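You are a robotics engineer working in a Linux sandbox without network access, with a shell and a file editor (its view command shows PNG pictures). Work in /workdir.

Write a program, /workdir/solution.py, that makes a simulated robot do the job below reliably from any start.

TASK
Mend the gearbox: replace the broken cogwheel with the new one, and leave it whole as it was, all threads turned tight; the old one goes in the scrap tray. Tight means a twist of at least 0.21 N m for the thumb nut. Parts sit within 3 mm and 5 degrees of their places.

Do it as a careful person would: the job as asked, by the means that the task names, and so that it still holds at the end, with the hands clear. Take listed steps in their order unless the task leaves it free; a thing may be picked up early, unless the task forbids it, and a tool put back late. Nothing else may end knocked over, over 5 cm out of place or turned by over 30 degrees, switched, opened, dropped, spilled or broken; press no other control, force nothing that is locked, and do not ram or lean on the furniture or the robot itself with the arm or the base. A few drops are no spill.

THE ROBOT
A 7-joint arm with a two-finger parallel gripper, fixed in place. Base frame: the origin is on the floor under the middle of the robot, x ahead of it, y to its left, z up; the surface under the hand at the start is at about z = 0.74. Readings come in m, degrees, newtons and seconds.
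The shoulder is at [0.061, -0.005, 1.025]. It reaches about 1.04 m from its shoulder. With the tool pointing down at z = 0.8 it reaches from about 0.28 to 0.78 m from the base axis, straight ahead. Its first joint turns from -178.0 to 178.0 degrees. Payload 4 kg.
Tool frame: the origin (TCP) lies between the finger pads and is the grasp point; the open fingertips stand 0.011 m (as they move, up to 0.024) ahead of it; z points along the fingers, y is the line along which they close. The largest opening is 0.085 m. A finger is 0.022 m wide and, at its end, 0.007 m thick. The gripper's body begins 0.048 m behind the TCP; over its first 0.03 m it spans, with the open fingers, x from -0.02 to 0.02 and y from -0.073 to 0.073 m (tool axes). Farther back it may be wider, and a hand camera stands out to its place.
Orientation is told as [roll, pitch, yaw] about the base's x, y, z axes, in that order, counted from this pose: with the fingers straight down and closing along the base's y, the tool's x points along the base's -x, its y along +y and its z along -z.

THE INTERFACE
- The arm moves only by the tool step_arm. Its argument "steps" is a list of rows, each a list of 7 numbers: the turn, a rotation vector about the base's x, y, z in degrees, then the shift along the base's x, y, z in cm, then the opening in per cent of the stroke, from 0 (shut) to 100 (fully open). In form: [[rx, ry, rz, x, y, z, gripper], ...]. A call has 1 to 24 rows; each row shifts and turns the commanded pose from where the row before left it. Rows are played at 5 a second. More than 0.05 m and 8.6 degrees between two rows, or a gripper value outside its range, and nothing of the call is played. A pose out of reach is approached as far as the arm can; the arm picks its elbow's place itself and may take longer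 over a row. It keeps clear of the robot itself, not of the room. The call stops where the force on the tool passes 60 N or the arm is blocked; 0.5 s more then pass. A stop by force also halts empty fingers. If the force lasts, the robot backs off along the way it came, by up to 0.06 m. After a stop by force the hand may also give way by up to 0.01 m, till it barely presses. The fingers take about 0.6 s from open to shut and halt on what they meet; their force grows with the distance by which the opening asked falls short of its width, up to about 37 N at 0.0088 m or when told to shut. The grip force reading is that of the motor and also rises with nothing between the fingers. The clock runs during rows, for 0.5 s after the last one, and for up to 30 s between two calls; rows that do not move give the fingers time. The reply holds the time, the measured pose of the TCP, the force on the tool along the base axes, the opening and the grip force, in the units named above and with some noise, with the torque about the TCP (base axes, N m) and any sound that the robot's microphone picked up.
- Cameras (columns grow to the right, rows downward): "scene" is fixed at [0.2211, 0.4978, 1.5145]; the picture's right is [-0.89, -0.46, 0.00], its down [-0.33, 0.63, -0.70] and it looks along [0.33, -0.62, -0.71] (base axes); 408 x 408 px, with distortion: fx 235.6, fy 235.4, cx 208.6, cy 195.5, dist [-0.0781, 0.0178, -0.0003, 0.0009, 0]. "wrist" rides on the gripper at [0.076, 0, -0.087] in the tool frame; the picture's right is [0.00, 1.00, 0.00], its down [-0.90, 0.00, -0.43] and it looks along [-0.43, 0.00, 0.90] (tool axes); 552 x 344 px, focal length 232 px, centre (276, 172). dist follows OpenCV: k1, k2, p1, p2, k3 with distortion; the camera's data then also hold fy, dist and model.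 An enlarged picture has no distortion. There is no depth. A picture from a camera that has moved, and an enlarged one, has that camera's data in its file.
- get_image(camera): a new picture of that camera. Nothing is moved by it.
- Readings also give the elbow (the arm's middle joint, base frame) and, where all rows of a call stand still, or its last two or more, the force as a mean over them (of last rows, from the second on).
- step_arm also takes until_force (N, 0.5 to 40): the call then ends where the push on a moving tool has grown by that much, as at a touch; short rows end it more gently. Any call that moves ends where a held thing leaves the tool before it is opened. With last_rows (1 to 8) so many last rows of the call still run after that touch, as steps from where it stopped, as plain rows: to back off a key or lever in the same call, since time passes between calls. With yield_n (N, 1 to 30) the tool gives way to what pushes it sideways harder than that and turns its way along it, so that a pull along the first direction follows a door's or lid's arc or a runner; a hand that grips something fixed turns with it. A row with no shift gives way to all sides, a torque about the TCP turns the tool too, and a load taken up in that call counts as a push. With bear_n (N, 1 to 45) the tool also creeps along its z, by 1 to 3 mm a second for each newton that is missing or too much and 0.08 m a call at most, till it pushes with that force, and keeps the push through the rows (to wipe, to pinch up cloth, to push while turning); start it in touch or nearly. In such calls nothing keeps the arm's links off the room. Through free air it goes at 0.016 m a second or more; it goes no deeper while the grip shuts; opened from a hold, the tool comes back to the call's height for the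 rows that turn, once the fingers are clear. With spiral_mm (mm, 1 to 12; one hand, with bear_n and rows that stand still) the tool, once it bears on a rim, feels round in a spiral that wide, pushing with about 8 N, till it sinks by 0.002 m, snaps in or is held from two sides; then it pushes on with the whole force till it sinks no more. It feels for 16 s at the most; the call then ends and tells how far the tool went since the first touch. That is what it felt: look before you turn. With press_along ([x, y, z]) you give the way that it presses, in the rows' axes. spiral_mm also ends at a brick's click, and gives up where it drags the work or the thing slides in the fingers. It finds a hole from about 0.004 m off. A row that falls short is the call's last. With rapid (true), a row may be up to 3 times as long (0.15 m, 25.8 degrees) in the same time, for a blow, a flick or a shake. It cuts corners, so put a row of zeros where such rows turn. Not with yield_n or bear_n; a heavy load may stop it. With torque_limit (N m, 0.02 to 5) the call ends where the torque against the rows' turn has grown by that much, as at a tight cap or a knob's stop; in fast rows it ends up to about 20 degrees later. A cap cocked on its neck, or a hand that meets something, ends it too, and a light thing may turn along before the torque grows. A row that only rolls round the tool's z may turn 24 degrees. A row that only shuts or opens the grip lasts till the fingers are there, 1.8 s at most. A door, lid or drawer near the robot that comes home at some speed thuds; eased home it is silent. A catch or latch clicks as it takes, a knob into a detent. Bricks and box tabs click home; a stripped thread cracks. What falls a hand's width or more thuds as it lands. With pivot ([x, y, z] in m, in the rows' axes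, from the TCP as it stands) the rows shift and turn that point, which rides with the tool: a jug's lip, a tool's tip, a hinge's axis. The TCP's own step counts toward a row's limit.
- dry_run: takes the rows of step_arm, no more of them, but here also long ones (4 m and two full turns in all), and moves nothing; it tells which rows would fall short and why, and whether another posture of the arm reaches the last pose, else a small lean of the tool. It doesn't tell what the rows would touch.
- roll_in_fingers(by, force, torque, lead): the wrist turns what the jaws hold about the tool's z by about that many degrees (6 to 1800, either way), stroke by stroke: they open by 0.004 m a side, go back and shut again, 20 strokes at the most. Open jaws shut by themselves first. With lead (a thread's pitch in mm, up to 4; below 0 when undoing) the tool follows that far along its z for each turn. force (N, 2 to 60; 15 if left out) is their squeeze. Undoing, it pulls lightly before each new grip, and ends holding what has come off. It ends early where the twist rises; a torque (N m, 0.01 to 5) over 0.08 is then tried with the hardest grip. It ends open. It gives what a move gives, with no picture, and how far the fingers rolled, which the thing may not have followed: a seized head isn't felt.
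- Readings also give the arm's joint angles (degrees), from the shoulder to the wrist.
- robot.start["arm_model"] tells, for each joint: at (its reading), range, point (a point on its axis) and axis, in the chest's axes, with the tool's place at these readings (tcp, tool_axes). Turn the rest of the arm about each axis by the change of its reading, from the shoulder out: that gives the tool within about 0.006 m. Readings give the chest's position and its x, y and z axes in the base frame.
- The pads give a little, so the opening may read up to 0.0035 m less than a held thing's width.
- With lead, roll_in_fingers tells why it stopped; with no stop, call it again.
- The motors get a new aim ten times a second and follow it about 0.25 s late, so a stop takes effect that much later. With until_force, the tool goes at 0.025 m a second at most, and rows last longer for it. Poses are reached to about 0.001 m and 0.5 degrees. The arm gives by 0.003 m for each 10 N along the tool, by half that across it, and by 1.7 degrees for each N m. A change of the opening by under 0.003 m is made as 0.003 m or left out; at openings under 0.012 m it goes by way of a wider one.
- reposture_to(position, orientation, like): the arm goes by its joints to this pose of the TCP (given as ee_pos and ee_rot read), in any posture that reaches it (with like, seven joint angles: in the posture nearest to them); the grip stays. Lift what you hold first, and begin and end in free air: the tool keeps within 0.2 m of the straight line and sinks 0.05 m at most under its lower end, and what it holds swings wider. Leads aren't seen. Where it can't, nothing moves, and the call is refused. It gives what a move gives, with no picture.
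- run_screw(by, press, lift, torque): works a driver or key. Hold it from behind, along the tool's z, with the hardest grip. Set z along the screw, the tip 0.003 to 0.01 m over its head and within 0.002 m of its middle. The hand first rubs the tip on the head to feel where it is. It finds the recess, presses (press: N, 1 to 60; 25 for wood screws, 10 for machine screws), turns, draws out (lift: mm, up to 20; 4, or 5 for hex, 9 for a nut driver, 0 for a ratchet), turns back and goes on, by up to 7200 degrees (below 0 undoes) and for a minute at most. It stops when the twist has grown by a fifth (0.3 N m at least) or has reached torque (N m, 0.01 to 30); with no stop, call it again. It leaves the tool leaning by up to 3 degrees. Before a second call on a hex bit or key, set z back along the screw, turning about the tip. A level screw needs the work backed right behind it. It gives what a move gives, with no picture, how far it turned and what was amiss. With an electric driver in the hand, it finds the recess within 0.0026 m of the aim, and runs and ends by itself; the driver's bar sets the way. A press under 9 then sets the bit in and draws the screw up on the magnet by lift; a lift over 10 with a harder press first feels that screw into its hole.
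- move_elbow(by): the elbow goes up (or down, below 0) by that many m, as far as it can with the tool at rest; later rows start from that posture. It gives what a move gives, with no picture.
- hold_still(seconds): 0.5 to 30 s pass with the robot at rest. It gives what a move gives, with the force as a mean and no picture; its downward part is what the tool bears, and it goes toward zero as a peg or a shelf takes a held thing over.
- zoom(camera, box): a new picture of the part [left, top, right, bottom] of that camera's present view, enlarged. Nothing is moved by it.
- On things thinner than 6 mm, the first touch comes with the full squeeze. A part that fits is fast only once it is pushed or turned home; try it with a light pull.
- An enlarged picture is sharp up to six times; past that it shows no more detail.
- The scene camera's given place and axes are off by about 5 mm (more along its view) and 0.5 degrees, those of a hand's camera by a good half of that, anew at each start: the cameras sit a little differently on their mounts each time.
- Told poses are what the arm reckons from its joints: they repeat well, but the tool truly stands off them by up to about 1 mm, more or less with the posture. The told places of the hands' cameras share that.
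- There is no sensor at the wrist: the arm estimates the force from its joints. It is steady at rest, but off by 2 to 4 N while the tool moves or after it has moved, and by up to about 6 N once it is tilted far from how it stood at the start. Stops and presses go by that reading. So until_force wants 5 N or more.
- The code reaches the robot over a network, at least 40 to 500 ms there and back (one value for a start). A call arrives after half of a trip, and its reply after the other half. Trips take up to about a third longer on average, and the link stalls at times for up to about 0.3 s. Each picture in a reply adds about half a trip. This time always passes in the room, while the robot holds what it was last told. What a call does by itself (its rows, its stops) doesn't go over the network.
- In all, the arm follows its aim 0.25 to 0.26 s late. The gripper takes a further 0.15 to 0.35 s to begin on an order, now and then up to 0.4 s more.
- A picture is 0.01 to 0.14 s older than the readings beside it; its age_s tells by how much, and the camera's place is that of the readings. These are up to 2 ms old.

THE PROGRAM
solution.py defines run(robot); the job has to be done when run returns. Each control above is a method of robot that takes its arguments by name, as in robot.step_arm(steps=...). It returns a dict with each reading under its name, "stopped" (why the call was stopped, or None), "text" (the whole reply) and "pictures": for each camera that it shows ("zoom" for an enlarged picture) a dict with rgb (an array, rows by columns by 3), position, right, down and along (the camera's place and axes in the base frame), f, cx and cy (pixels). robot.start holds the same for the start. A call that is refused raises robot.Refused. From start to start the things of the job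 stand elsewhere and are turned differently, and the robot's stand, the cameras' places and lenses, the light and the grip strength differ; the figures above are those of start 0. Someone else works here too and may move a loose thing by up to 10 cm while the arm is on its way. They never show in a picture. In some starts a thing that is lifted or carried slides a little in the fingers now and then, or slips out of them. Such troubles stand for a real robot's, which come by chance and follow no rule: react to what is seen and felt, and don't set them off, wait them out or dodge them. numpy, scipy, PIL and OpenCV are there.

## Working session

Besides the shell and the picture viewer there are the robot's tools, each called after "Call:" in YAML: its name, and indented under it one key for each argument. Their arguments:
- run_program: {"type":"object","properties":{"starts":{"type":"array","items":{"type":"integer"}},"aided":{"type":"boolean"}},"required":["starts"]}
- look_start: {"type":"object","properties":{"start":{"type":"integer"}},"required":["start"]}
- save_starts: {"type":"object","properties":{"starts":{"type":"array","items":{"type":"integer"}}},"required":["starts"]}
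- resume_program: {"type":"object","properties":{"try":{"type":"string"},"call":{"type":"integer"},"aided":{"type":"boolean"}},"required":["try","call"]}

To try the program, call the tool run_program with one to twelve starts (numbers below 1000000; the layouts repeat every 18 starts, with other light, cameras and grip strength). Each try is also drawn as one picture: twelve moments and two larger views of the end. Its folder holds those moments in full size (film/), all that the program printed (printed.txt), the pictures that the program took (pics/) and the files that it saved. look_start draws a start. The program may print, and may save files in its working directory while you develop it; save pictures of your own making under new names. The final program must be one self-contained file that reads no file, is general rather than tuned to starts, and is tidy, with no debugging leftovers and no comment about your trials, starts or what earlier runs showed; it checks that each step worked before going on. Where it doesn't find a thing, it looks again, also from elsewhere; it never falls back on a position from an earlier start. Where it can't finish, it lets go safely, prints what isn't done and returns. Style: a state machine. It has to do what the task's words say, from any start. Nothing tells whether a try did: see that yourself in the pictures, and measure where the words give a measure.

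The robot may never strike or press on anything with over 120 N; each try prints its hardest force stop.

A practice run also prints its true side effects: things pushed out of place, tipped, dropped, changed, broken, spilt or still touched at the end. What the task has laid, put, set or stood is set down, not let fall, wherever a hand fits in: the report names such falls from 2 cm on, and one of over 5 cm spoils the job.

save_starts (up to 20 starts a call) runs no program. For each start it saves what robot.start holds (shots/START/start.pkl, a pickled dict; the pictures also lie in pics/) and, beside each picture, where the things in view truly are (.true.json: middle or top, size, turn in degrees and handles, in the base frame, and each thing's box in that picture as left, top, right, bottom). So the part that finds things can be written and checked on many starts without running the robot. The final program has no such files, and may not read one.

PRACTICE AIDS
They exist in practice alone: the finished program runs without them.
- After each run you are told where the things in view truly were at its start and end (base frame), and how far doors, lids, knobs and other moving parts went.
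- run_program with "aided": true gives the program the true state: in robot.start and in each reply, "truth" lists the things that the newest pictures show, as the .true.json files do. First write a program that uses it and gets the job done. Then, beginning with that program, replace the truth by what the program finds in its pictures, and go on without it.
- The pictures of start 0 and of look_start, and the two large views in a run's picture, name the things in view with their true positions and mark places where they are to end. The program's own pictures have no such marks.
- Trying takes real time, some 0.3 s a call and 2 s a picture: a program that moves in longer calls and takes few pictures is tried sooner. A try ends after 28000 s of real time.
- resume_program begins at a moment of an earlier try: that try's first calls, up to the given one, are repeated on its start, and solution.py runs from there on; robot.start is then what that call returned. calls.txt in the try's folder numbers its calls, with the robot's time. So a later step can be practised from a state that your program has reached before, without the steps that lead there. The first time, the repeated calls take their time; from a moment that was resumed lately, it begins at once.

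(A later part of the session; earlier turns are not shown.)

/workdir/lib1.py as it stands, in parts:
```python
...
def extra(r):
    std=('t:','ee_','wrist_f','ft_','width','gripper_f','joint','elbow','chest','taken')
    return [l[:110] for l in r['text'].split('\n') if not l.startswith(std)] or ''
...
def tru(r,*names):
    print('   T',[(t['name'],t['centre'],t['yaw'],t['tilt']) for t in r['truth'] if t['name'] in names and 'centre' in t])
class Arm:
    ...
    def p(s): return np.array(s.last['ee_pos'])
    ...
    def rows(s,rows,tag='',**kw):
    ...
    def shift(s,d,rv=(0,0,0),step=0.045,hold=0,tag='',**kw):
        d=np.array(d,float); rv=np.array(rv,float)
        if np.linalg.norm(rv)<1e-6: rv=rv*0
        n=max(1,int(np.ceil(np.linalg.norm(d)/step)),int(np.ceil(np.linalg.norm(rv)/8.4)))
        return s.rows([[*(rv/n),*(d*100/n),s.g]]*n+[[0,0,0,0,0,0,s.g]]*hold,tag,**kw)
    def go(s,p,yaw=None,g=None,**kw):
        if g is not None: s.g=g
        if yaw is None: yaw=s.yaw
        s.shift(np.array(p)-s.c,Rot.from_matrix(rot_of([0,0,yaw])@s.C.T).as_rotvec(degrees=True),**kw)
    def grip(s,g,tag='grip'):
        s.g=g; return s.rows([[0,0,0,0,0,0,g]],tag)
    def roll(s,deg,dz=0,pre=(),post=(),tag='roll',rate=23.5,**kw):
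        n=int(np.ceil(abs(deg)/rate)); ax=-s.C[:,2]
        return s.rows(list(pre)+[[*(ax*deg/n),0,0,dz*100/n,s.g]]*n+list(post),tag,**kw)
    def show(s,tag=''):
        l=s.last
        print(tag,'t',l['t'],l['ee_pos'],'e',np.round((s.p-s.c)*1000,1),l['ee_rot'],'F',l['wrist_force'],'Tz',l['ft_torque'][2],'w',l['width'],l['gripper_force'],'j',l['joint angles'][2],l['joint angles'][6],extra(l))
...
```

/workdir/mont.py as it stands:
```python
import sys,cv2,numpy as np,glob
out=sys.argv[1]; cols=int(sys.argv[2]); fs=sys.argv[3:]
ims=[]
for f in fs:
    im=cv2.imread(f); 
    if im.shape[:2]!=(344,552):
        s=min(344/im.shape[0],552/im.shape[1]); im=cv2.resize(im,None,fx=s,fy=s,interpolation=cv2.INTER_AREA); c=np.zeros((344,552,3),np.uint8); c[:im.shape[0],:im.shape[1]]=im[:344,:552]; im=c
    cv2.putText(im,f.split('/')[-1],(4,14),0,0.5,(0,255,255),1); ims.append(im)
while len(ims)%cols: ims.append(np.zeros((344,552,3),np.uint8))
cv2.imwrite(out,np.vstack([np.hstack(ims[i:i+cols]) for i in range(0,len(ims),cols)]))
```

```bash
cd /workdir; d=$(ls -d runs/* | tail -1); cut -c1-200 $d/printed.txt | head -60; tail -1 $d/calls.txt;  python3 mont.py pics/m.png 3 $(ls $d/pics/*.png | tail -n 15)
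```

```text
--- offset 2mm
 t 312.8 [0.5305, 0.0063, 0.8577] e [-0.1  0.1 -0.3] [0.0, 0.1, -110.1] F [-0.3, -0.5, 1.1] Tz 0.09 w 0.0207 36.8 j -13.6 60.5 
 t 316.0 [0.5314, 0.0078, 0.8082] e [0. 0. 0.] [0.1, 0.3, -110.0] F [1.1, 0.9, 2.6] Tz 0.12 w 0.0207 36.6 j -12.5 59.1 ['stopped in row 2: the force on the tool changed by as much as was asked; the co
   T [('gearbox base', [0.534, 0.016, 0.777], -110.0, 0), ('pinion gear', [0.552, 0.065, 0.789], -109.0, 0), ('cogwheel', [0.531, 0.008, 0.777], 69.0, 0)]
--- clash
 t 317.9 [0.5305, 0.0069, 0.8577] e [-0.8 -1.2 -0.3] [0.0, 0.1, -110.1] F [0.7, -2.2, -0.7] Tz -0.1 w 0.0207 36.4 j -13.8 60.2 
 t 318.9 [0.5309, 0.0066, 0.8579] e [-0.4 -1.5 -0.1] [0.1, 0.1, -103.3] F [-0.4, 0.2, 0.8] Tz 0.0 w 0.0207 36.7 j -15.7 65.7 
 t 321.7 [0.5315, 0.0081, 0.8175] e [0. 0. 0.] [0.1, 0.2, -103.4] F [0.8, 0.5, 4.0] Tz 0.2 w 0.0207 36.3 j -14.6 64.5 ['stopped in row 2: the force on the tool changed by as much as was asked; the com
   T [('pinion gear', [0.552, 0.065, 0.789], -109.0, 0), ('cogwheel', [0.531, 0.008, 0.786], 76.0, 1)]
 t 322.8 [0.5315, 0.0079, 0.8183] e [ 0.  -0.2 -1.2] [0.1, 0.2, -103.3] F [3.0, 2.4, 0.0] Tz 0.18 w 0.0207 36.8 j -14.6 64.5 
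roll t 323.6 [0.5316, 0.0079, 0.8188] e [ 0.1 -0.2 -0.7] [0.2, 0.2, -99.8] F [1.1, 1.0, 0.1] Tz 0.08 w 0.0207 37.5 j -15.7 67.3 
 t 325.2 [0.5312, 0.0079, 0.808] e [0. 0. 0.] [0.1, 0.2, -99.8] F [-0.5, -0.7, 3.2] Tz 0.08 w 0.0207 36.6 j -15.3 66.9 ['stopped in row 1: the force on the tool changed by as much as was asked; the co
   T [('pinion gear', [0.552, 0.065, 0.789], -108.0, 0), ('cogwheel', [0.531, 0.008, 0.777], 79.0, 0)]
grip t 326.9 [0.5309, 0.0068, 0.808] e [-0.3 -1.1  0. ] [0.1, 0.2, -99.9] F [-1.0, -1.2, 1.5] Tz 0.1 w 0.0385 0.0 j -15.3 67.0 ['mean force: [-0.68, -0.64, 1.87]']
 t 328.0 [0.5302, 0.0071, 0.8703] e [-1.  -0.8  0.3] [0.2, 0.2, -99.8] F [0.8, -1.9, -0.6] Tz -0.01 w 0.0385 0.0 j -17.4 68.8 
   T [('pinion gear', [0.552, 0.065, 0.789], -108.0, 0), ('cogwheel', [0.531, 0.008, 0.777], 79.0, 0)]
--- output
 t 331.7 [0.6502, 0.38, 0.8714] e [-0.8 -1.   1.4] [-0.2, 0.0, -109.9] F [0.0, 0.6, 0.5] Tz -0.08 w 0.0385 0.0 j -11.7 34.9 
 t 333.9 [0.6503, 0.3808, 0.7773] e [-0.7 -0.2  0.5] [-0.2, -0.1, -109.9] F [0.3, -3.1, 1.2] Tz 0.11 w 0.0385 0.1 j -11.3 33.9 
grip t 335.1 [0.6503, 0.3805, 0.7759] e [-0.7 -0.5 -0.9] [-0.2, -0.1, -109.9] F [0.6, -2.9, 1.4] Tz 0.14 w 0.0207 37.2 j -11.3 33.9 ['mean force: [0.56, -3.04, 1.45]']
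 t 336.4 [0.6499, 0.3804, 0.8694] e [-1.1 -0.6 -0.6] [-0.2, -0.1, -109.9] F [-0.4, -1.1, -1.3] Tz 0.1 w 0.0207 36.3 j -11.3 35.0 
 t 339.2 [0.512, -0.0423, 0.8707] e [-1.3 -0.8  0.7] [-0.2, 0.1, -109.9] F [0.0, -0.7, -1.4] Tz -0.09 w 0.0207 37.0 j -15.0 66.4 
 t 340.2 [0.5125, -0.0422, 0.8452] e [-0.8 -0.7  0.2] [-0.2, -0.1, -109.9] F [-1.0, -2.7, 0.3] Tz -0.09 w 0.0207 36.5 j -14.2 65.5 
 t 342.5 [0.5136, -0.042, 0.8163] e [0. 0. 0.] [-0.1, 0.0, -109.9] F [3.7, -0.9, 1.2] Tz 0.06 w 0.0207 36.2 j -13.4 64.6 ['stopped in row 1: the force on the tool changed by as much as was asked; the 
   T [('cogwheel', [0.531, 0.008, 0.777], 79.0, 0), ('output gear', [0.513, -0.042, 0.793], -110.0, 2)]
 t 343.6 [0.5134, -0.0421, 0.8169] e [-0.2 -0.1 -1.4] [-0.1, -0.1, -109.9] F [4.0, -1.5, -0.5] Tz 0.06 w 0.0207 37.0 j -13.4 64.6 
roll t 344.5 [0.5133, -0.0423, 0.818] e [-0.3 -0.3 -0.3] [0.1, 0.0, -106.0] F [2.4, -0.2, 1.0] Tz 0.2 w 0.0207 36.7 j -14.5 67.6 
 t 345.7 [0.5136, -0.0422, 0.8159] e [0. 0. 0.] [0.1, 0.0, -106.0] F [0.3, -0.8, 2.4] Tz 0.07 w 0.0207 36.5 j -14.5 67.5 ['stopped in row 1: the force on the tool changed by as much as was asked; the 
   T [('cogwheel', [0.531, 0.008, 0.777], 79.0, 0), ('output gear', [0.514, -0.042, 0.792], -106.0, 2)]
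 t 346.8 [0.5136, -0.0421, 0.8161] e [ 0.   0.1 -1.8] [0.1, -0.1, -106.0] F [1.5, -0.8, -1.5] Tz 0.09 w 0.0207 36.8 j -14.4 67.4 
roll t 347.7 [0.5136, -0.0422, 0.8164] e [ 0.   0.  -1.5] [0.0, -0.1, -101.3] F [2.6, -1.1, -0.4] Tz -0.11 w 0.0207 36.6 j -15.7 71.1 
 t 349.2 [0.5134, -0.0422, 0.806] e [0. 0. 0.] [0.0, 0.0, -101.3] F [3.5, -0.1, 4.3] Tz 0.23 w 0.0207 37.2 j -15.5 70.8 ['stopped in row 1: the force on the tool changed by as much as was asked; the c
   T [('cogwheel', [0.531, 0.008, 0.777], 79.0, 0), ('output gear', [0.513, -0.042, 0.783], -101.0, 1)]
grip t 350.7 [0.5125, -0.0424, 0.8059] e [-0.9 -0.2 -0.1] [0.0, 0.0, -101.3] F [0.0, -0.2, 2.1] Tz 0.09 w 0.0381 0.1 j -15.5 70.9 ['mean force: [1.21, -0.28, 2.86]']
 t 351.7 [0.5121, -0.0424, 0.8703] e [-1.3 -0.2  0.3] [0.1, 0.0, -101.3] F [-0.7, -2.7, 0.5] Tz -0.02 w 0.0381 0.0 j -17.9 72.9 
   T [('cogwheel', [0.531, 0.008, 0.777], 79.0, 0), ('output gear', [0.513, -0.041, 0.782], -101.0, 0)]
--- bar
 t 354.4 [0.4689, 0.3302, 0.8694] e [-1.1  0.2 -0.6] [-0.3, -0.2, -100.0] F [-0.2, -2.6, 0.4] Tz 0.12 w 0.0511 0.0 j -17.9 30.6 
 t 355.9 [0.4688, 0.33, 0.7655] e [-1.2 -0.   0. ] [-0.3, 0.1, -100.0] F [-0.8, -1.0, 1.4] Tz 0.0 w 0.0511 0.0 j -15.3 28.4 
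grip t 357.6 [0.4687, 0.33, 0.7659] e [-1.3 -0.   0.4] [-0.4, 0.1, -100.0] F [-0.2, -0.9, 2.0] Tz 0.08 w 0.0318 36.5 j -15.4 28.4 ['mean force: [-0.42, -1.08, 2.02]']
 t 358.9 [0.469, 0.3293, 0.8755] e [-1.  -0.7  0.5] [-0.3, 0.0, -100.0] F [0.4, -1.3, -2.7] Tz 0.0 w 0.0318 37.2 j -18.3 30.8 
 t 361.1 [0.533, 0.0159, 0.8747] e [-1.2 -0.1 -0.3] [-0.1, 0.3, -109.9] F [-0.3, -0.6, -1.9] Tz 0.06 w 0.0318 36.7 j -16.5 58.7 
 t 362.4 [0.5327, 0.0154, 0.8524] e [-1.5 -0.6  0.4] [0.0, 0.2, -109.9] F [-1.1, -0.7, -0.4] Tz 0.12 w 0.0318 36.9 j -15.8 58.0 ['mean force: [-0.76, -0.76, -1.04]']
   T [('bearing bar', [0.533, 0.016, 0.832], -110.0, 0)]
 t 365.1 [0.5339, 0.0154, 0.8219] e [0. 0. 0.] [0.0, 0.2, -109.9] F [-0.5, -0.4, -0.6] Tz -0.01 w 0.0318 36.8 j -15.0 57.1 ['stopped in row 1: the force on the tool changed by as much as was asked; th
   T [('bearing bar', [0.534, 0.016, 0.801], -110.0, 0)]
grip t 366.6 [0.5339, 0.0153, 0.8221] e [ 0.  -0.1  0.2] [0.0, 0.2, -109.9] F [-1.5, -0.3, 1.7] Tz 0.01 w 0.0466 0.1 j -15.0 57.1 ['mean force: [-1.43, -0.3, 1.23]']
 t 367.6 [0.5329, 0.0156, 0.8701] e [-1.   0.2  0.1] [0.1, 0.2, -109.9] F [-1.1, -1.4, 1.7] Tz -0.09 w 0.0466 0.1 j -16.4 58.3 
   T [('bearing bar', [0.534, 0.016, 0.801], -110.0, 0)]
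--- nut
 t 369.9 [0.5291, 0.2695, 0.8701] e [-0.9  0.5  0.1] [0.0, 0.0, -109.9] F [-0.6, -1.8, 1.0] Tz -0.01 w 0.0466 0.0 j -15.5 31.1 
 t 371.5 [0.5288, 0.2688, 0.7665] e [-1.2 -0.2 -0. ] [0.0, 0.2, -109.9] F [-1.0, -0.3, 0.7] Tz 0.11 w 0.0466 0.1 j -13.5 29.4 
grip t 373.4 [0.5289, 0.2688, 0.7667] e [-1.1 -0.2  0.2] [0.0, 0.2, -109.9] F [-0.8, -0.3, 0.6] Tz 0.07 w 0.0281 37.1 j -13.5 29.4 ['mean force: [-0.9, -0.3, 0.58]']
 t 374.7 [0.529, 0.2693, 0.87] e [-1.   0.3  0. ] [-0.1, 0.2, -109.9] F [-0.3, -1.0, -0.4] Tz 0.03 w 0.0281 36.3 j -15.8 31.3 
 t 376.1 [0.5721, 0.1249, 0.8702] e [-1.4  0.8  0.2] [-0.1, 0.3, -109.8] F [-0.7, -0.7, -0.6] Tz 0.08 w 0.0281 36.3 j -16.4 47.2 
roll t 378.0 [0.5728, 0.1243, 0.8697] e [-0.7  0.2 -0.3] [-0.2, 0.3, -17.2] F [0.1, -1.8, 1.2] Tz 0.06 w 0.0281 36.0 j -79.1 104.9 
 t 379.2 [0.5722, 0.1246, 0.8459] e [-1.3  0.5 -0.1] [-0.3, 0.0, -17.2] F [-2.1, -1.7, 0.9] Tz 0.12 w 0.0281 37.3 j -77.3 103.7 ['mean force: [-1.78, -1.71, 0.38]']
   T [('thumb nut', [0.571, 0.125, 0.827], -37.0, 2), ('thumb nut', [0.549, -0.201, 0.747], -126.0, 0)]
 t 380.8 [0.573, 0.1246, 0.8397] e [0. 0. 0.] [-0.3, 0.0, -17.1] F [0.6, -1.8, 1.4] Tz 0.01 w 0.0281 36.8 j -76.7 103.7 ['stopped in row 1: the force on the tool changed by as much as was asked; the c
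   T [('thumb nut', [0.573, 0.124, 0.821], -38.0, 0), ('thumb nut', [0.549, -0.201, 0.747], -126.0, 0)]
223 380.9 s get_image
```

```bash
cd /workdir; cat lib1.py > solution.py; cat >> solution.py <<'E'
def run(robot):
    a=Arm(robot)
    c=np.array([0.5342,0.0160,0]); yaw=-110
    u=np.array([np.cos(np.radians(yaw)),np.sin(np.radians(yaw)),0])
    at=lambda s,z: np.array([*(c+u*s)[:2],z])
    T=lambda *n: tru(robot.get_image(camera='wrist'),*n)
    a.go(at(-0.115,a.c[2]-0.0015),hold=2)
    y0=a.yaw
    for k in range(11):
        a.roll(-270,dz=-0.00094,torque_limit=0.2); T('thumb nut')
        stop=a.last['stopped']
        if k==0:
            a.shift([0,0,0.0045],hold=2,tag='pull'); a.shift([0,0,-0.003])
        if stop: break
        a.grip(43); a.roll(270); a.grip(0)
    a.rows([[0,0,0,0,0,0,0]]*3,'still'); print(a.last['ft_torque'])
    for k in range(5):
        a.roll(-2,post=[[0,0,0,0,0,0,0]]*2,tag='twist'); print(a.last['ft_torque']); T('thumb nut')
        if abs(a.last['ft_torque'][2])>0.4: break
    a.grip(43); print(a.last['ft_torque'])
    a.last=robot.roll_in_fingers(by=120,force=25,torque=0.35,lead=1.25); a.show(); print(a.last['text']); T('thumb nut')
    a.c=a.p;a.C=a.R;a.g=48
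    a.go([*a.c[:2],0.87]); a.go([0.7,0.13,0.87],yaw,g=75); a.go([0.7,0.13,0.7645],hold=1); a.grip(0); a.go([*a.c[:2],0.87]); a.go(at(-0.0522,0.87));a.go(at(-0.0522,0.848),hold=1)
    a.shift([0,0,-0.02],until_force=6); T('hand wheel')
    for k in range(7):
        a.shift([0,0,-0.002],hold=2); 
        if a.last['wrist_force'][2]>30: break
    T('hand wheel')
    a.shift([0,0,a.p[2]-a.c[2]]);a.grip(75); a.go([*a.c[:2],0.87]); T('hand wheel')
E
```

```text
(no output)
```

Call:
resume_program:
  try: "009_start0"
  call: 223
  aided: true

```text
start 0: the program ran to its end; ended at 471 s after 55 calls; force stops 0; side effects: none; picture: runs/010_start0/film.png
truly, at the start (base frame, m): gearbox base middle [0.534, 0.016, 0.777], turned -110.0 degrees; pinion gear middle [0.552, 0.065, 0.789], turned -110.0 degrees; cogwheel middle [0.624, 0.259, 0.758], turned 69.0 degrees; output gear middle [0.513, -0.041, 0.782], turned -110.0 degrees; bearing bar middle [0.534, 0.016, 0.801], turned -110.0 degrees; thumb nut middle [0.574, 0.124, 0.813], turned -110.0 degrees; thumb nut middle [0.495, -0.092, 0.813], turned -110.0 degrees; hand wheel middle [0.552, 0.065, 0.818], turned -110.0 degrees; broken cogwheel middle [0.532, 0.008, 0.777], turned -110.0 degrees; scrap tray top [0.658, -0.22, 0.744], turned -90.0 degrees; scrap tray middle [0.658, -0.22, 0.755], turned -90.0 degrees
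truly, at the end (base frame, m): gearbox base middle [0.534, 0.016, 0.777], turned -110.0 degrees; pinion gear middle [0.552, 0.065, 0.789], turned -108.0 degrees; cogwheel middle [0.531, 0.008, 0.777], turned 80.0 degrees; output gear middle [0.513, -0.041, 0.782], turned -101.0 degrees; bearing bar middle [0.534, 0.016, 0.801], turned -110.0 degrees; thumb nut middle [0.573, 0.124, 0.817], turned -102.0 degrees; thumb nut middle [0.549, -0.201, 0.747], turned -126.0 degrees; hand wheel middle [0.7, 0.13, 0.748], turned -110.0 degrees; broken cogwheel middle [0.658, -0.22, 0.762], turned -110.0 degrees; leaflet middle [0.872, 0.037, 0.873], turned -82.0 degrees; scrap tray middle [0.658, -0.22, 0.755], turned -90.0 degrees
.0 26.6 j 95.8 -174.5 ['mean force: [-1.76, -3.31, 26.36]']
 t 454.7 [0.6113, 0.1263, 0.8453] e [0. 0. 0.] [-0.1, -0.4, -28.5] F [-0.3, -1.4, 0.8] Tz 0.05 w 0.0 29.4 j 99.7 -175.3 ['stopped in row 3: the held thing left the tool; the commanded pose is now the measured one']
 t 455.9 [0.5518, 0.0652, 0.8696] e [-0.3  0.1 -0.4] [-0.1, -0.4, -28.5] F [-0.5, -1.1, 0.9] Tz -0.01 w 0.0 29.9 j 103.3 -160.1 
 t 456.9 [0.5517, 0.0651, 0.848] e [-0.4  0.   0. ] [-0.3, -0.3, -28.5] F [-0.2, -0.3, 1.0] Tz 0.07 w 0.0 29.8 j 101.5 -159.8 
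 t 458.2 [0.5518, 0.0653, 0.844] e [0. 0. 0.] [-0.3, -0.3, -28.5] F [-0.1, -2.0, 1.0] Tz -0.04 w 0.0 29.6 j 101.0 -159.8 ['stopped in row 1: the force on the tool changed by as much as was asked; the commanded pose now lies on the ro']
   T [('hand wheel', [0.7, 0.13, 0.748], -110.0, 0)]
 t 459.7 [0.5518, 0.0653, 0.844] e [0. 0. 2.] [-0.2, -0.4, -28.5] F [-0.8, -1.9, 4.4] Tz -0.04 w 0.0 29.9 j 100.9 -159.8 ['mean force: [-0.87, -1.93, 4.57]']
 t 460.9 [0.5517, 0.0653, 0.844] e [-0.1  0.   4. ] [-0.2, -0.4, -28.5] F [-1.9, -1.9, 8.3] Tz -0.01 w 0.0 27.3 j 100.9 -159.7 ['mean force: [-1.86, -1.86, 8.3]']
 t 462.2 [0.5517, 0.0653, 0.844] e [-0.1  0.   6. ] [-0.1, -0.4, -28.5] F [-2.8, -1.8, 12.0] Tz -0.03 w 0.0 27.0 j 100.8 -159.7 ['mean force: [-2.81, -1.8, 12.11]']
 t 463.4 [0.5517, 0.0652, 0.844] e [-0.1 -0.1  8. ] [-0.1, -0.4, -28.5] F [-3.7, -1.7, 15.9] Tz -0.04 w 0.0 26.7 j 100.8 -159.7 ['mean force: [-3.76, -1.73, 15.84]']
 t 464.7 [0.5517, 0.0652, 0.8439] e [-0.1 -0.1  9.9] [-0.1, -0.5, -28.5] F [-4.7, -1.7, 19.6] Tz -0.01 w 0.0 27.0 j 100.8 -159.7 ['mean force: [-4.74, -1.67, 19.66]']
 t 465.9 [0.5517, 0.0652, 0.8439] e [-0.1 -0.1 11.9] [0.0, -0.5, -28.5] F [-5.7, -1.6, 23.4] Tz 0.0 w 0.0 26.9 j 100.7 -159.7 ['mean force: [-5.7, -1.62, 23.43]']
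 t 467.2 [0.5517, 0.0652, 0.8439] e [-0.1 -0.1 13.9] [0.0, -0.5, -28.5] F [-6.7, -1.6, 27.1] Tz -0.02 w 0.0 26.9 j 100.7 -159.7 ['mean force: [-6.65, -1.57, 27.19]']
   T [('hand wheel', [0.7, 0.13, 0.748], -110.0, 0)]
 t 468.3 [0.5517, 0.0651, 0.844] e [-0.1 -0.2  0.1] [-0.3, -0.3, -28.5] F [0.1, -2.2, 1.2] Tz 0.0 w 0.0 29.3 j 100.5 -159.9 
grip t 469.9 [0.5518, 0.0649, 0.8439] e [ 0.  -0.4  0. ] [-0.3, -0.3, -28.5] F [-0.1, -0.8, -0.6] Tz 0.04 w 0.0636 0.0 j 100.4 -159.9 ['mean force: [-0.04, -1.66, -0.14]']
 t 470.9 [0.552, 0.0645, 0.8696] e [ 0.2 -0.8 -0.4] [-0.2, -0.4, -28.5] F [0.5, -1.2, 0.2] Tz -0.06 w 0.0636 0.0 j 102.7 -160.3 
   T [('hand wheel', [0.7, 0.13, 0.748], -110.0, 0)]
```

```bash
cd /workdir; d=$(ls -d runs/* | tail -1); grep -v '^grip' $d/printed.txt | sed "s/, ('thumb nut', \[0.549, -0.201, 0.747\], -126.0, 0)//" | cut -c1-230 | head -75; tail -1 $d/calls.txt
```

```text
 t 382.2 [0.5732, 0.1246, 0.84] e [-0.3  0.5  1.5] [-0.2, 0.2, -17.1] F [0.3, -2.1, 3.4] Tz 0.07 w 0.0281 36.5 j -76.8 104.0 ['mean force: [0.25, -2.21, 3.2]']
roll t 387.1 [0.5732, 0.1245, 0.8389] e [-0.3  0.4  1.3] [0.0, 0.0, 72.5] F [-5.1, 0.4, 4.4] Tz 0.14 w 0.0281 36.7 j 63.4 -82.1 
   T [('thumb nut', [0.573, 0.124, 0.82], 52.0, 0)]
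pull t 388.6 [0.5732, 0.1245, 0.8389] e [-0.3  0.4 -3.2] [0.0, 0.1, 72.6] F [0.8, 1.3, -6.7] Tz 0.09 w 0.0281 36.4 j 63.3 -82.1 ['mean force: [0.27, 1.19, -5.99]']
 t 389.5 [0.5732, 0.1245, 0.8389] e [-0.3  0.4 -0.2] [0.0, 0.1, 72.7] F [-2.6, 0.1, -0.6] Tz 0.08 w 0.0281 36.7 j 63.3 -82.1 
roll t 395.2 [0.5737, 0.1237, 0.839] e [ 0.2 -0.4 -0.1] [0.3, 0.1, -17.2] F [-1.2, -0.3, 0.9] Tz -0.01 w 0.0366 0.2 j -69.6 107.0 
roll t 401.6 [0.5733, 0.125, 0.8379] e [-0.2  0.9 -0.2] [0.1, -0.1, 72.8] F [-2.1, 0.0, 3.6] Tz -0.03 w 0.0266 36.3 j 68.1 -79.3 
   T [('thumb nut', [0.573, 0.124, 0.819], 143.0, 0)]
roll t 407.5 [0.5733, 0.1238, 0.8376] e [-0.2 -0.3 -0.5] [0.5, 0.1, -17.3] F [-0.8, -0.8, 0.8] Tz 0.02 w 0.0366 0.0 j -65.0 109.0 
roll t 415.6 [0.5733, 0.1246, 0.8366] e [-0.2  0.5 -0.6] [0.1, 0.0, 72.8] F [-0.4, -0.3, 0.6] Tz 0.01 w 0.0281 37.2 j 63.2 -81.7 
   T [('thumb nut', [0.573, 0.124, 0.818], -127.0, 0)]
roll t 421.6 [0.5733, 0.1242, 0.8369] e [-0.2  0.1 -0.3] [0.5, 0.0, -17.0] F [0.1, -1.6, 1.7] Tz -0.03 w 0.0366 0.0 j -59.0 112.3 
roll t 428.8 [0.5733, 0.1243, 0.8354] e [0. 0. 0.] [0.1, 0.3, 136.5] F [1.5, 0.9, 1.2] Tz 0.04 w 0.0266 37.1 j 24.5 -41.1 ['stopped in row 10: the torque grew by the amount asked; the commanded pose is now the measured one']
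   T [('thumb nut', [0.573, 0.124, 0.817], 27.0, 0)]
still t 430.3 [0.5733, 0.1243, 0.8354] e [0. 0. 0.] [0.1, 0.3, 136.6] F [0.9, -0.2, 1.3] Tz 0.04 w 0.0266 36.9 j 24.4 -41.0 ['mean force: [1.0, 0.06, 1.33]']
[0.16, -0.01, 0.04]
twist t 431.6 [0.5733, 0.1243, 0.8354] e [0. 0. 0.] [0.1, 0.3, 134.7] F [0.6, 0.0, 0.7] Tz 0.02 w 0.0266 36.6 j 24.9 -42.7 ['mean force: [0.59, 0.12, 0.72]']
[0.01, 0.06, 0.02]
   T [('thumb nut', [0.573, 0.124, 0.817], 26.0, 0)]
twist t 433.1 [0.5733, 0.1243, 0.8354] e [0. 0. 0.] [0.1, 0.3, 132.7] F [-1.3, -1.3, 0.8] Tz 0.07 w 0.0266 36.5 j 25.5 -44.4 ['mean force: [-1.24, -1.29, 0.81]']
[0.21, -0.3, 0.07]
   T [('thumb nut', [0.573, 0.124, 0.817], 24.0, 0)]
twist t 434.5 [0.5733, 0.1243, 0.8354] e [0. 0. 0.] [0.1, 0.3, 130.4] F [-0.7, -0.9, 1.9] Tz -0.01 w 0.0266 36.6 j 26.0 -46.2 ['mean force: [-0.69, -0.94, 1.83]']
[0.11, -0.18, -0.01]
   T [('thumb nut', [0.573, 0.124, 0.817], 21.0, 0)]
twist t 436.0 [0.5733, 0.1243, 0.8354] e [0. 0. 0.] [0.1, 0.3, 128.6] F [-0.4, -2.1, 0.8] Tz -0.07 w 0.0266 36.7 j 26.5 -47.7 ['mean force: [-0.43, -2.12, 0.83]']
[0.32, -0.15, -0.07]
   T [('thumb nut', [0.573, 0.124, 0.817], 20.0, 0)]
twist t 437.5 [0.5733, 0.1242, 0.8354] e [ 0.  -0.1  0. ] [0.1, 0.3, 126.5] F [-0.8, -1.8, 0.6] Tz 0.04 w 0.0266 37.0 j 27.0 -49.5 ['mean force: [-0.76, -1.69, 0.58]']
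[0.34, -0.31, 0.04]
   T [('thumb nut', [0.573, 0.124, 0.817], 18.0, 0)]
[0.35, -0.03, 0.12]
 t 447.0 [0.573, 0.1247, 0.835] e [-0.3  0.4 -0.4] [-0.2, 0.0, 6.4] F [-1.5, -1.2, 1.4] Tz 0.0 w 0.0407 0.0 j 50.4 -155.1 ['mean force: [-1.24, -1.37, 1.1]', 'fingers rolled: 120.0', 'strokes: 2']
t: 447.0
ee_pos: [0.573, 0.1247, 0.835]
ee_rot: [-0.2, 0.0, 6.4]
wrist_force: [-1.5, -1.2, 1.4]
mean force: [-1.24, -1.37, 1.1]
ft_torque: [0.22, -0.32, 0.0]
width: 0.0407
joint angles: [41.5, 49.8, 50.4, 87.6, -41.3, 62.5, -155.1]
elbow: [0.3081, 0.2092, 1.2933]
chest position: [-0.0001, -0.0, 1.025]
chest axes: [[1.0, 0.0, 0.0], [0.0, 1.0, 0.0], [0.0, 0.0, 1.0]]
fingers rolled: 120.0
strokes: 2
   T [('thumb nut', [0.573, 0.124, 0.817], -102.0, 0)]
 t 448.0 [0.573, 0.1251, 0.8702] e [0.  0.4 0.2] [-0.2, -0.1, 6.4] F [-0.5, -2.1, 2.2] Tz -0.07 w 0.0407 0.0 j 52.0 -157.0 
 t 450.6 [0.6113, 0.1265, 0.8699] e [-88.7  -3.5  -0.1] [-0.2, -0.2, -28.2] F [-0.5, -1.3, 0.8] Tz 0.05 w 0.0636 0.1 j 107.2 -175.1 ['out of reach, approached as far as the arm can: row 5 (row 5: joint 7 at its end (1 is at the sh
 t 452.0 [0.6129, 0.1242, 0.7741] e [-87.1  -5.8   9.6] [-1.1, -0.4, -28.2] F [-1.2, -1.8, 17.9] Tz 0.22 w 0.0655 5.8 j 95.8 -174.8 
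 t 454.7 [0.6113, 0.1263, 0.8453] e [0. 0. 0.] [-0.1, -0.4, -28.5] F [-0.3, -1.4, 0.8] Tz 0.05 w 0.0 29.4 j 99.7 -175.3 ['stopped in row 3: the held thing left the tool; the commanded pose is now the measured one']
 t 455.9 [0.5518, 0.0652, 0.8696] e [-0.3  0.1 -0.4] [-0.1, -0.4, -28.5] F [-0.5, -1.1, 0.9] Tz -0.01 w 0.0 29.9 j 103.3 -160.1 
 t 456.9 [0.5517, 0.0651, 0.848] e [-0.4  0.   0. ] [-0.3, -0.3, -28.5] F [-0.2, -0.3, 1.0] Tz 0.07 w 0.0 29.8 j 101.5 -159.8 
 t 458.2 [0.5518, 0.0653, 0.844] e [0. 0. 0.] [-0.3, -0.3, -28.5] F [-0.1, -2.0, 1.0] Tz -0.04 w 0.0 29.6 j 101.0 -159.8 ['stopped in row 1: the force on the tool changed by as much as was asked; the commanded pose now lies on the
   T [('hand wheel', [0.7, 0.13, 0.748], -110.0, 0)]
 t 459.7 [0.5518, 0.0653, 0.844] e [0. 0. 2.] [-0.2, -0.4, -28.5] F [-0.8, -1.9, 4.4] Tz -0.04 w 0.0 29.9 j 100.9 -159.8 ['mean force: [-0.87, -1.93, 4.57]']
 t 460.9 [0.5517, 0.0653, 0.844] e [-0.1  0.   4. ] [-0.2, -0.4, -28.5] F [-1.9, -1.9, 8.3] Tz -0.01 w 0.0 27.3 j 100.9 -159.7 ['mean force: [-1.86, -1.86, 8.3]']
 t 462.2 [0.5517, 0.0653, 0.844] e [-0.1  0.   6. ] [-0.1, -0.4, -28.5] F [-2.8, -1.8, 12.0] Tz -0.03 w 0.0 27.0 j 100.8 -159.7 ['mean force: [-2.81, -1.8, 12.11]']
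 t 463.4 [0.5517, 0.0652, 0.844] e [-0.1 -0.1  8. ] [-0.1, -0.4, -28.5] F [-3.7, -1.7, 15.9] Tz -0.04 w 0.0 26.7 j 100.8 -159.7 ['mean force: [-3.76, -1.73, 15.84]']
 t 464.7 [0.5517, 0.0652, 0.8439] e [-0.1 -0.1  9.9] [-0.1, -0.5, -28.5] F [-4.7, -1.7, 19.6] Tz -0.01 w 0.0 27.0 j 100.8 -159.7 ['mean force: [-4.74, -1.67, 19.66]']
 t 465.9 [0.5517, 0.0652, 0.8439] e [-0.1 -0.1 11.9] [0.0, -0.5, -28.5] F [-5.7, -1.6, 23.4] Tz 0.0 w 0.0 26.9 j 100.7 -159.7 ['mean force: [-5.7, -1.62, 23.43]']
 t 467.2 [0.5517, 0.0652, 0.8439] e [-0.1 -0.1 13.9] [0.0, -0.5, -28.5] F [-6.7, -1.6, 27.1] Tz -0.02 w 0.0 26.9 j 100.7 -159.7 ['mean force: [-6.65, -1.57, 27.19]']
   T [('hand wheel', [0.7, 0.13, 0.748], -110.0, 0)]
 t 468.3 [0.5517, 0.0651, 0.844] e [-0.1 -0.2  0.1] [-0.3, -0.3, -28.5] F [0.1, -2.2, 1.2] Tz 0.0 w 0.0 29.3 j 100.5 -159.9 
 t 470.9 [0.552, 0.0645, 0.8696] e [ 0.2 -0.8 -0.4] [-0.2, -0.4, -28.5] F [0.5, -1.2, 0.2] Tz -0.06 w 0.0636 0.0 j 102.7 -160.3 
   T [('hand wheel', [0.7, 0.13, 0.748], -110.0, 0)]
278 471.1 s get_image
```

```bash
cd /workdir; cat lib1.py > solution.py; cat >> solution.py <<'E'
def run(robot):
    a=Arm(robot)
    c=np.array([0.5342,0.0160,0]); yaw=-110
    u=np.array([np.cos(np.radians(yaw)),np.sin(np.radians(yaw)),0])
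    at=lambda s,z: np.array([*(c+u*s)[:2],z])
    T=lambda *n: tru(robot.get_image(camera='wrist'),*n)
    a.go(at(-0.115,a.c[2]-0.0015),hold=2)
    for k in range(7):
        a.roll(-280,dz=-0.00097,pre=[[0,0,0,0,0,0,0]]); 
        a.g=43; a.roll(280,pre=[[0,0,0,0,0,0,43]]); a.g=0
    T('thumb nut')
    for k in range(3):
        a.last=robot.roll_in_fingers(by=720,force=25,torque=0.35,lead=1.25); a.show(); print(a.last['text']); T('thumb nut')
        if a.last['stopped']: break
    a.c=a.p;a.C=a.R;a.g=48
    a.roll(-a.j7)
    a.grip(0)
    a.rows([[0,0,0,0,0,0,0]]*3,'still'); print(a.last['ft_torque'])
    for k in range(6):
        a.roll(-0.7,post=[[0,0,0,0,0,0,0]]*2,tag='twist'); print(a.last['ft_torque']); T('thumb nut')
        if abs(a.last['ft_torque'][2])>0.5: break
    a.grip(45)
    a.go([*a.c[:2],0.87]); a.roll(60-a.j7); a.go([0.7,0.13,0.87],yaw,g=75); a.go([0.7,0.13,0.7645],hold=1); a.grip(0); a.go([*a.c[:2],0.87]); a.go(at(-0.0522,0.87));a.go(at(-0.0522,0.848),hold=1)
    a.shift([0,0,-0.02],until_force=6); T('hand wheel')
    for k in range(8):
        a.shift([0,0,-0.002],hold=2); 
        if a.last['wrist_force'][2]>30: break
    T('hand wheel')
    a.shift([0,0,a.p[2]-a.c[2]]);a.grip(75); a.go([*a.c[:2],0.87]); T('hand wheel')
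E
```

```text
(no output)
```

Call:
resume_program:
  try: "009_start0"
  call: 223
  aided: true

```text
start 0: the program ran to its end; ended at 514 s after 57 calls; force stops 0; side effects: none; picture: runs/011_start0/film.png
truly, at the start (base frame, m): gearbox base middle [0.534, 0.016, 0.777], turned -110.0 degrees; pinion gear middle [0.552, 0.065, 0.789], turned -110.0 degrees; cogwheel middle [0.624, 0.259, 0.758], turned 69.0 degrees; output gear middle [0.513, -0.041, 0.782], turned -110.0 degrees; bearing bar middle [0.534, 0.016, 0.801], turned -110.0 degrees; thumb nut middle [0.574, 0.124, 0.813], turned -110.0 degrees; thumb nut middle [0.495, -0.092, 0.813], turned -110.0 degrees; hand wheel middle [0.552, 0.065, 0.818], turned -110.0 degrees; broken cogwheel middle [0.532, 0.008, 0.777], turned -110.0 degrees; scrap tray top [0.658, -0.22, 0.744], turned -90.0 degrees; scrap tray middle [0.658, -0.22, 0.755], turned -90.0 degrees
truly, at the end (base frame, m): gearbox base middle [0.534, 0.016, 0.777], turned -110.0 degrees; pinion gear middle [0.552, 0.065, 0.789], turned -108.0 degrees; cogwheel middle [0.531, 0.008, 0.777], turned 80.0 degrees; output gear middle [0.513, -0.041, 0.782], turned -101.0 degrees; bearing bar middle [0.534, 0.016, 0.801], turned -110.0 degrees; thumb nut middle [0.573, 0.124, 0.813], turned -68.0 degrees; thumb nut middle [0.549, -0.201, 0.747], turned -126.0 degrees; hand wheel middle [0.552, 0.065, 0.818], turned -110.0 degrees; broken cogwheel middle [0.658, -0.22, 0.762], turned -110.0 degrees; scrap tray top [0.658, -0.22, 0.744], turned -90.0 degrees; leaflet middle [0.872, 0.037, 0.873], turned -82.0 degrees; scrap tray middle [0.658, -0.22, 0.755], turned -90.0 degrees
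699] e [-0.3 -0.4 -0.1] [-0.2, 0.1, -110.2] F [-1.1, -1.2, 0.9] Tz -0.17 w 0.0429 36.7 j -59.8 36.3 
 t 497.2 [0.551, 0.0646, 0.87] e [-1.1 -0.5  0. ] [-0.1, 0.2, -110.2] F [0.0, -2.2, 1.5] Tz -0.06 w 0.0429 36.8 j -65.5 22.0 
 t 498.2 [0.5514, 0.0653, 0.8475] e [-0.7  0.2 -0.5] [0.0, 0.0, -110.2] F [0.3, -2.8, 1.9] Tz 0.12 w 0.0429 36.1 j -63.6 20.8 
 t 499.8 [0.552, 0.0655, 0.8358] e [0. 0. 0.] [0.1, 0.1, -110.2] F [-0.5, -0.9, 1.7] Tz 0.04 w 0.0429 36.5 j -62.5 20.3 ['stopped in row 1: the force on the tool changed by as much as was asked; the commanded pose now lies on the ro']
   T [('hand wheel', [0.552, 0.065, 0.819], -110.0, 0)]
 t 501.3 [0.552, 0.0655, 0.8357] e [0.  0.  1.9] [0.1, 0.1, -110.2] F [-1.2, -1.1, 4.7] Tz 0.05 w 0.0429 36.4 j -62.4 20.3 ['mean force: [-1.26, -1.1, 4.76]']
 t 502.6 [0.552, 0.0655, 0.8357] e [0.  0.  3.9] [0.1, 0.0, -110.2] F [-2.3, -1.4, 8.4] Tz 0.05 w 0.0429 36.3 j -62.4 20.3 ['mean force: [-2.26, -1.46, 8.54]']
 t 503.8 [0.5521, 0.0655, 0.8356] e [0.1 0.  5.8] [0.2, 0.0, -110.2] F [-3.2, -1.7, 12.2] Tz 0.04 w 0.0429 36.9 j -62.3 20.3 ['mean force: [-3.25, -1.79, 12.3]']
 t 505.1 [0.5521, 0.0655, 0.8355] e [0.1 0.  7.7] [0.2, 0.0, -110.2] F [-4.3, -2.2, 16.0] Tz 0.04 w 0.0429 36.8 j -62.3 20.3 ['mean force: [-4.21, -2.16, 15.97]']
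 t 506.4 [0.5521, 0.0656, 0.8355] e [0.1 0.1 9.7] [0.3, 0.0, -110.2] F [-5.3, -2.5, 19.7] Tz 0.06 w 0.0429 36.0 j -62.2 20.2 ['mean force: [-5.28, -2.51, 19.89]']
 t 507.6 [0.5522, 0.0652, 0.8344] e [ 0.2 -0.3 10.6] [0.2, 0.0, -110.2] F [-5.8, -3.3, 21.9] Tz 0.06 w 0.0429 36.4 j -62.1 20.3 ['mean force: [-5.25, -3.12, 21.76]', 'heard: snap']
 t 508.9 [0.5522, 0.0652, 0.8344] e [ 0.2 -0.3 12.6] [0.2, 0.0, -110.2] F [-6.8, -3.7, 25.7] Tz 0.04 w 0.0429 37.3 j -62.1 20.3 ['mean force: [-6.81, -3.75, 25.74]']
 t 510.1 [0.5522, 0.0653, 0.8344] e [ 0.2 -0.2 14.6] [0.2, 0.0, -110.2] F [-7.7, -4.1, 29.5] Tz 0.05 w 0.0429 36.7 j -62.1 20.3 ['mean force: [-7.74, -4.12, 29.47]']
   T [('hand wheel', [0.552, 0.065, 0.818], -110.0, 0)]
 t 511.2 [0.5522, 0.0652, 0.8345] e [ 0.2 -0.3  0.1] [0.1, 0.1, -110.2] F [-0.5, -1.3, 0.7] Tz 0.05 w 0.0429 36.9 j -62.0 20.5 
grip t 512.5 [0.5522, 0.0651, 0.8345] e [ 0.2 -0.4  0.1] [0.1, 0.1, -110.2] F [-0.4, -1.6, 0.7] Tz 0.05 w 0.0644 0.2 j -62.0 20.5 ['mean force: [-0.52, -1.51, 0.84]']
 t 513.5 [0.5519, 0.0653, 0.8698] e [-0.1 -0.2 -0.2] [0.1, 0.1, -110.2] F [-1.2, -1.8, 0.8] Tz -0.05 w 0.0644 0.1 j -64.8 22.2 
   T [('hand wheel', [0.552, 0.065, 0.818], -110.0, 0)]
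```

```bash
cd /workdir; d=$(ls -d runs/* | tail -1); grep -v '^\(grip \|elbow\|chest\|ee_\|wrist_\|width\)' $d/printed.txt | sed "s/, ('thumb nut', \[0.549, -0.201, 0.747\], -126.0, 0)//" | cut -c1-200 | head -62; tail -1 $d/calls.txt
```

```text
 t 382.2 [0.5731, 0.1246, 0.84] e [-0.4  0.5  1.5] [-0.2, 0.3, -17.1] F [0.5, -1.9, 3.8] Tz -0.01 w 0.0281 36.6 j -76.8 104.0 ['mean force: [0.29, -1.78, 3.5]']
roll t 386.9 [0.573, 0.1243, 0.8389] e [-0.5  0.2  1.4] [0.0, -0.3, 62.6] F [-4.1, -0.4, 4.3] Tz -0.05 w 0.0281 36.8 j 65.7 -90.5 
roll t 392.8 [0.5732, 0.1241, 0.8373] e [-0.3  0.  -0.2] [0.4, -0.1, -17.1] F [-1.2, -0.5, 0.7] Tz 0.03 w 0.0366 0.0 j -65.4 108.8 
roll t 398.0 [0.5734, 0.1247, 0.8364] e [-0.1  0.6 -0.2] [0.2, -0.3, 63.0] F [1.0, 0.1, -0.3] Tz 0.01 w 0.0278 37.5 j 65.5 -90.0 
roll t 403.1 [0.5735, 0.1243, 0.8361] e [-0.   0.2 -0.5] [0.3, 0.0, -16.9] F [-1.3, -0.1, 2.4] Tz 0.06 w 0.0363 0.0 j -66.6 108.3 
roll t 408.1 [0.5736, 0.125, 0.835] e [ 0.1  0.9 -0.6] [0.0, -0.2, 62.6] F [-1.6, 1.2, 0.7] Tz -0.05 w 0.0266 36.2 j 70.1 -88.2 
roll t 413.3 [0.5739, 0.1236, 0.8351] e [ 0.4 -0.5 -0.5] [0.4, 0.0, -17.1] F [0.0, -0.6, 0.8] Tz 0.04 w 0.0366 0.1 j -62.0 110.5 
roll t 418.3 [0.5735, 0.1252, 0.8336] e [-0.   1.1 -1. ] [0.1, -0.3, 62.6] F [-0.7, 0.1, 0.6] Tz 0.06 w 0.0266 36.3 j 65.1 -90.4 
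roll t 423.1 [0.5732, 0.1235, 0.8339] e [-0.3 -0.6 -0.7] [0.4, 0.0, -17.1] F [-0.8, -1.1, 2.3] Tz 0.01 w 0.0366 0.0 j -66.7 108.0 
roll t 428.4 [0.5733, 0.1248, 0.8328] e [-0.2  0.7 -0.9] [0.1, -0.2, 62.6] F [-0.7, 1.3, 1.2] Tz 0.13 w 0.0278 36.7 j 60.5 -92.7 
roll t 433.4 [0.5735, 0.1235, 0.8327] e [-0.  -0.6 -1. ] [0.4, 0.1, -17.1] F [-1.2, -1.1, 1.6] Tz 0.08 w 0.0363 0.1 j -60.6 111.1 
roll t 438.6 [0.5735, 0.1249, 0.8318] e [-0.   0.8 -0.9] [0.1, -0.4, 62.9] F [-1.0, -0.3, 2.4] Tz 0.14 w 0.0281 36.9 j 69.8 -87.6 
roll t 443.6 [0.5732, 0.1235, 0.8314] e [-0.3 -0.6 -1.3] [0.4, -0.1, -17.1] F [-0.7, -1.5, 1.9] Tz -0.08 w 0.0366 0.1 j -63.8 109.1 
roll t 448.6 [0.5733, 0.125, 0.8303] e [-0.2  0.9 -1.4] [0.0, -0.1, 62.6] F [-0.7, 3.1, 1.5] Tz -0.1 w 0.0278 36.5 j 69.6 -88.2 
roll t 453.6 [0.5731, 0.1239, 0.8293] e [-0.4 -0.2 -2.4] [0.3, 0.0, -17.1] F [-1.4, -1.4, 0.0] Tz 0.15 w 0.0363 0.0 j -63.6 109.1 
   T [('thumb nut', [0.573, 0.124, 0.814], 162.0, 0)]
 t 472.6 [0.5733, 0.1245, 0.8301] e [-0.2  0.4 -1.6] [-0.4, 0.2, 172.1] F [0.2, -0.9, 1.2] Tz 0.01 w 0.0403 0.0 j -18.6 -33.9 ['mean force: [0.26, -0.77, 0.96]', 'fingers rolled: 222.0', 'strokes: 3',
t: 472.6
mean force: [0.26, -0.77, 0.96]
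ft_torque: [0.09, -0.04, 0.01]
gripper_force: 0.0
joint angles: [2.5, 43.9, -18.6, 86.3, 15.9, 52.1, -33.9]
fingers rolled: 222.0
strokes: 3
stopped: the twist at the wrist rose to the torque asked for
   T [('thumb nut', [0.573, 0.124, 0.813], -67.0, 0)]
roll t 473.9 [0.5732, 0.125, 0.8299] e [-0.1  0.5 -0.2] [-0.2, 0.6, -153.8] F [-0.6, 0.9, 1.2] Tz 0.0 w 0.0403 0.1 j -44.7 -17.1 
still t 476.4 [0.5734, 0.1245, 0.8301] e [0.1 0.  0. ] [-0.1, 0.3, -154.3] F [0.4, -1.0, 2.3] Tz 0.1 w 0.0281 36.6 j -44.4 -17.3 ['mean force: [0.74, -0.85, 2.23]']
[0.26, -0.11, 0.1]
twist t 477.6 [0.5734, 0.1245, 0.8301] e [0.1 0.  0. ] [-0.2, 0.4, -154.4] F [0.7, -1.3, 2.3] Tz 0.15 w 0.0281 36.5 j -44.3 -17.5 ['mean force: [0.84, -1.04, 2.14]']
[0.37, -0.04, 0.15]
   T [('thumb nut', [0.573, 0.124, 0.813], -67.0, 0)]
twist t 479.1 [0.5733, 0.1245, 0.83] e [ 0.   0.  -0.1] [-0.2, 0.4, -155.1] F [1.0, -0.5, 1.9] Tz 0.1 w 0.0281 37.1 j -44.2 -18.0 ['mean force: [0.74, -0.52, 1.97]']
[0.23, 0.11, 0.1]
   T [('thumb nut', [0.573, 0.124, 0.813], -68.0, 0)]
twist t 480.6 [0.5733, 0.1244, 0.83] e [ 0.  -0.1 -0.1] [-0.2, 0.4, -155.8] F [0.8, -0.4, 1.9] Tz 0.09 w 0.0281 36.8 j -44.0 -18.6 ['mean force: [0.64, -0.37, 1.96]']
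[0.15, 0.06, 0.09]
   T [('thumb nut', [0.573, 0.124, 0.813], -68.0, 0)]
twist t 482.1 [0.5732, 0.1244, 0.83] e [-0.1 -0.1 -0.1] [-0.2, 0.4, -156.5] F [0.3, -0.3, 1.5] Tz 0.26 w 0.0281 37.2 j -43.8 -19.2 ['mean force: [0.58, -0.59, 1.51]']
[0.02, 0.03, 0.26]
   T [('thumb nut', [0.573, 0.124, 0.813], -68.0, 0)]
twist t 483.6 [0.5732, 0.1244, 0.83] e [-0.1 -0.1 -0.1] [-0.2, 0.5, -157.2] F [0.7, -1.1, 2.2] Tz 0.21 w 0.0281 36.4 j -43.6 -19.8 ['mean force: [0.63, -1.01, 2.85]']
[0.12, 0.1, 0.21]
   T [('thumb nut', [0.573, 0.124, 0.813], -68.0, 0)]
twist t 485.1 [0.5733, 0.1245, 0.83] e [ 0.   0.  -0.1] [-0.1, 0.5, -157.9] F [1.3, -0.9, 2.3] Tz 0.14 w 0.0281 37.3 j -43.4 -20.5 ['mean force: [1.23, -0.75, 3.53]']
[0.22, 0.09, 0.14]
   T [('thumb nut', [0.573, 0.124, 0.813], -68.0, 0)]
 t 487.6 [0.5734, 0.1241, 0.8703] e [ 0.1 -0.4  0.3] [-0.1, 0.1, -158.5] F [-1.5, -0.2, 0.0] Tz -0.11 w 0.0389 0.1 j -44.7 -18.6 
roll t 489.4 [0.5729, 0.1245, 0.8705] e [-0.4  0.   0.5] [0.1, 0.1, -79.7] F [0.1, -1.8, -0.3] Tz -0.03 w 0.0389 0.1 j -69.2 46.8 
 t 491.1 [0.7, 0.13, 0.87] e [-0. -0.  0.] [-0.3, 0.1, -110.3] F [-0.4, -1.9, 0.9] Tz 0.02 w 0.0636 0.1 j -60.0 36.2 
 t 492.5 [0.6996, 0.13, 0.7642] e [-0.4  0.  -0.3] [-0.2, 0.1, -110.2] F [-0.1, -1.8, 1.6] Tz 0.06 w 0.0636 0.0 j -57.3 32.9 
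 t 495.7 [0.6997, 0.1296, 0.8699] e [-0.3 -0.4 -0.1] [-0.2, 0.1, -110.2] F [-1.1, -1.2, 0.9] Tz -0.17 w 0.0429 36.7 j -59.8 36.3 
 t 497.2 [0.551, 0.0646, 0.87] e [-1.1 -0.5  0. ] [-0.1, 0.2, -110.2] F [0.0, -2.2, 1.5] Tz -0.06 w 0.0429 36.8 j -65.5 22.0 
 t 498.2 [0.5514, 0.0653, 0.8475] e [-0.7  0.2 -0.5] [0.0, 0.0, -110.2] F [0.3, -2.8, 1.9] Tz 0.12 w 0.0429 36.1 j -63.6 20.8 
 t 499.8 [0.552, 0.0655, 0.8358] e [0. 0. 0.] [0.1, 0.1, -110.2] F [-0.5, -0.9, 1.7] Tz 0.04 w 0.0429 36.5 j -62.5 20.3 ['stopped in row 1: the force on the tool changed by as much as was asked; the c
   T [('hand wheel', [0.552, 0.065, 0.819], -110.0, 0)]
 t 501.3 [0.552, 0.0655, 0.8357] e [0.  0.  1.9] [0.1, 0.1, -110.2] F [-1.2, -1.1, 4.7] Tz 0.05 w 0.0429 36.4 j -62.4 20.3 ['mean force: [-1.26, -1.1, 4.76]']
 t 502.6 [0.552, 0.0655, 0.8357] e [0.  0.  3.9] [0.1, 0.0, -110.2] F [-2.3, -1.4, 8.4] Tz 0.05 w 0.0429 36.3 j -62.4 20.3 ['mean force: [-2.26, -1.46, 8.54]']
 t 503.8 [0.5521, 0.0655, 0.8356] e [0.1 0.  5.8] [0.2, 0.0, -110.2] F [-3.2, -1.7, 12.2] Tz 0.04 w 0.0429 36.9 j -62.3 20.3 ['mean force: [-3.25, -1.79, 12.3]']
 t 505.1 [0.5521, 0.0655, 0.8355] e [0.1 0.  7.7] [0.2, 0.0, -110.2] F [-4.3, -2.2, 16.0] Tz 0.04 w 0.0429 36.8 j -62.3 20.3 ['mean force: [-4.21, -2.16, 15.97]']
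 t 506.4 [0.5521, 0.0656, 0.8355] e [0.1 0.1 9.7] [0.3, 0.0, -110.2] F [-5.3, -2.5, 19.7] Tz 0.06 w 0.0429 36.0 j -62.2 20.2 ['mean force: [-5.28, -2.51, 19.89]']
 t 507.6 [0.5522, 0.0652, 0.8344] e [ 0.2 -0.3 10.6] [0.2, 0.0, -110.2] F [-5.8, -3.3, 21.9] Tz 0.06 w 0.0429 36.4 j -62.1 20.3 ['mean force: [-5.25, -3.12, 21.76]', 'heard: snap']
280 513.6 s get_image
```

```bash
cd /workdir; cat lib1.py > solution.py; cat >> solution.py <<'E'
def run(robot):
    a=Arm(robot)
    c=np.array([0.5342,0.0160,0]); yaw=-110
    u=np.array([np.cos(np.radians(yaw)),np.sin(np.radians(yaw)),0])
    at=lambda s,z: np.array([*(c+u*s)[:2],z])
    a.show=lambda tag='':None
    def meas(tag):
        ts=[]
        for i in range(4):
            r=robot.hold_still(seconds=0.5); ts.append(r['ft_torque'][2])
        n=[t for t in r['truth'] if t['name']=='thumb nut' and t['centre'][2]>0.8]
        print(tag,'yaw',r['ee_rot'][2],'cmd %.1f'%a.yaw,'Tz',ts,'mean %.2f'%np.mean(ts),'w',r['width'],n and n[0]['yaw'],extra(r)[1:],extra(a.last))
    a.go(at(-0.115,0.87),-150,g=45); a.go(at(-0.115,0.832),hold=1); robot.get_image(camera='wrist'); meas('open')
    a.grip(0); meas('shut')
    for k in range(16):
        a.roll(-2 if k<8 else -5); meas('tw')
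    a.grip(45); meas('open'); a.grip(0); meas('shut')
    for k in range(10):
        a.roll(2 if k<6 else 8); meas('un')
    a.grip(45); meas('open')
E
```

```text
(no output)
```

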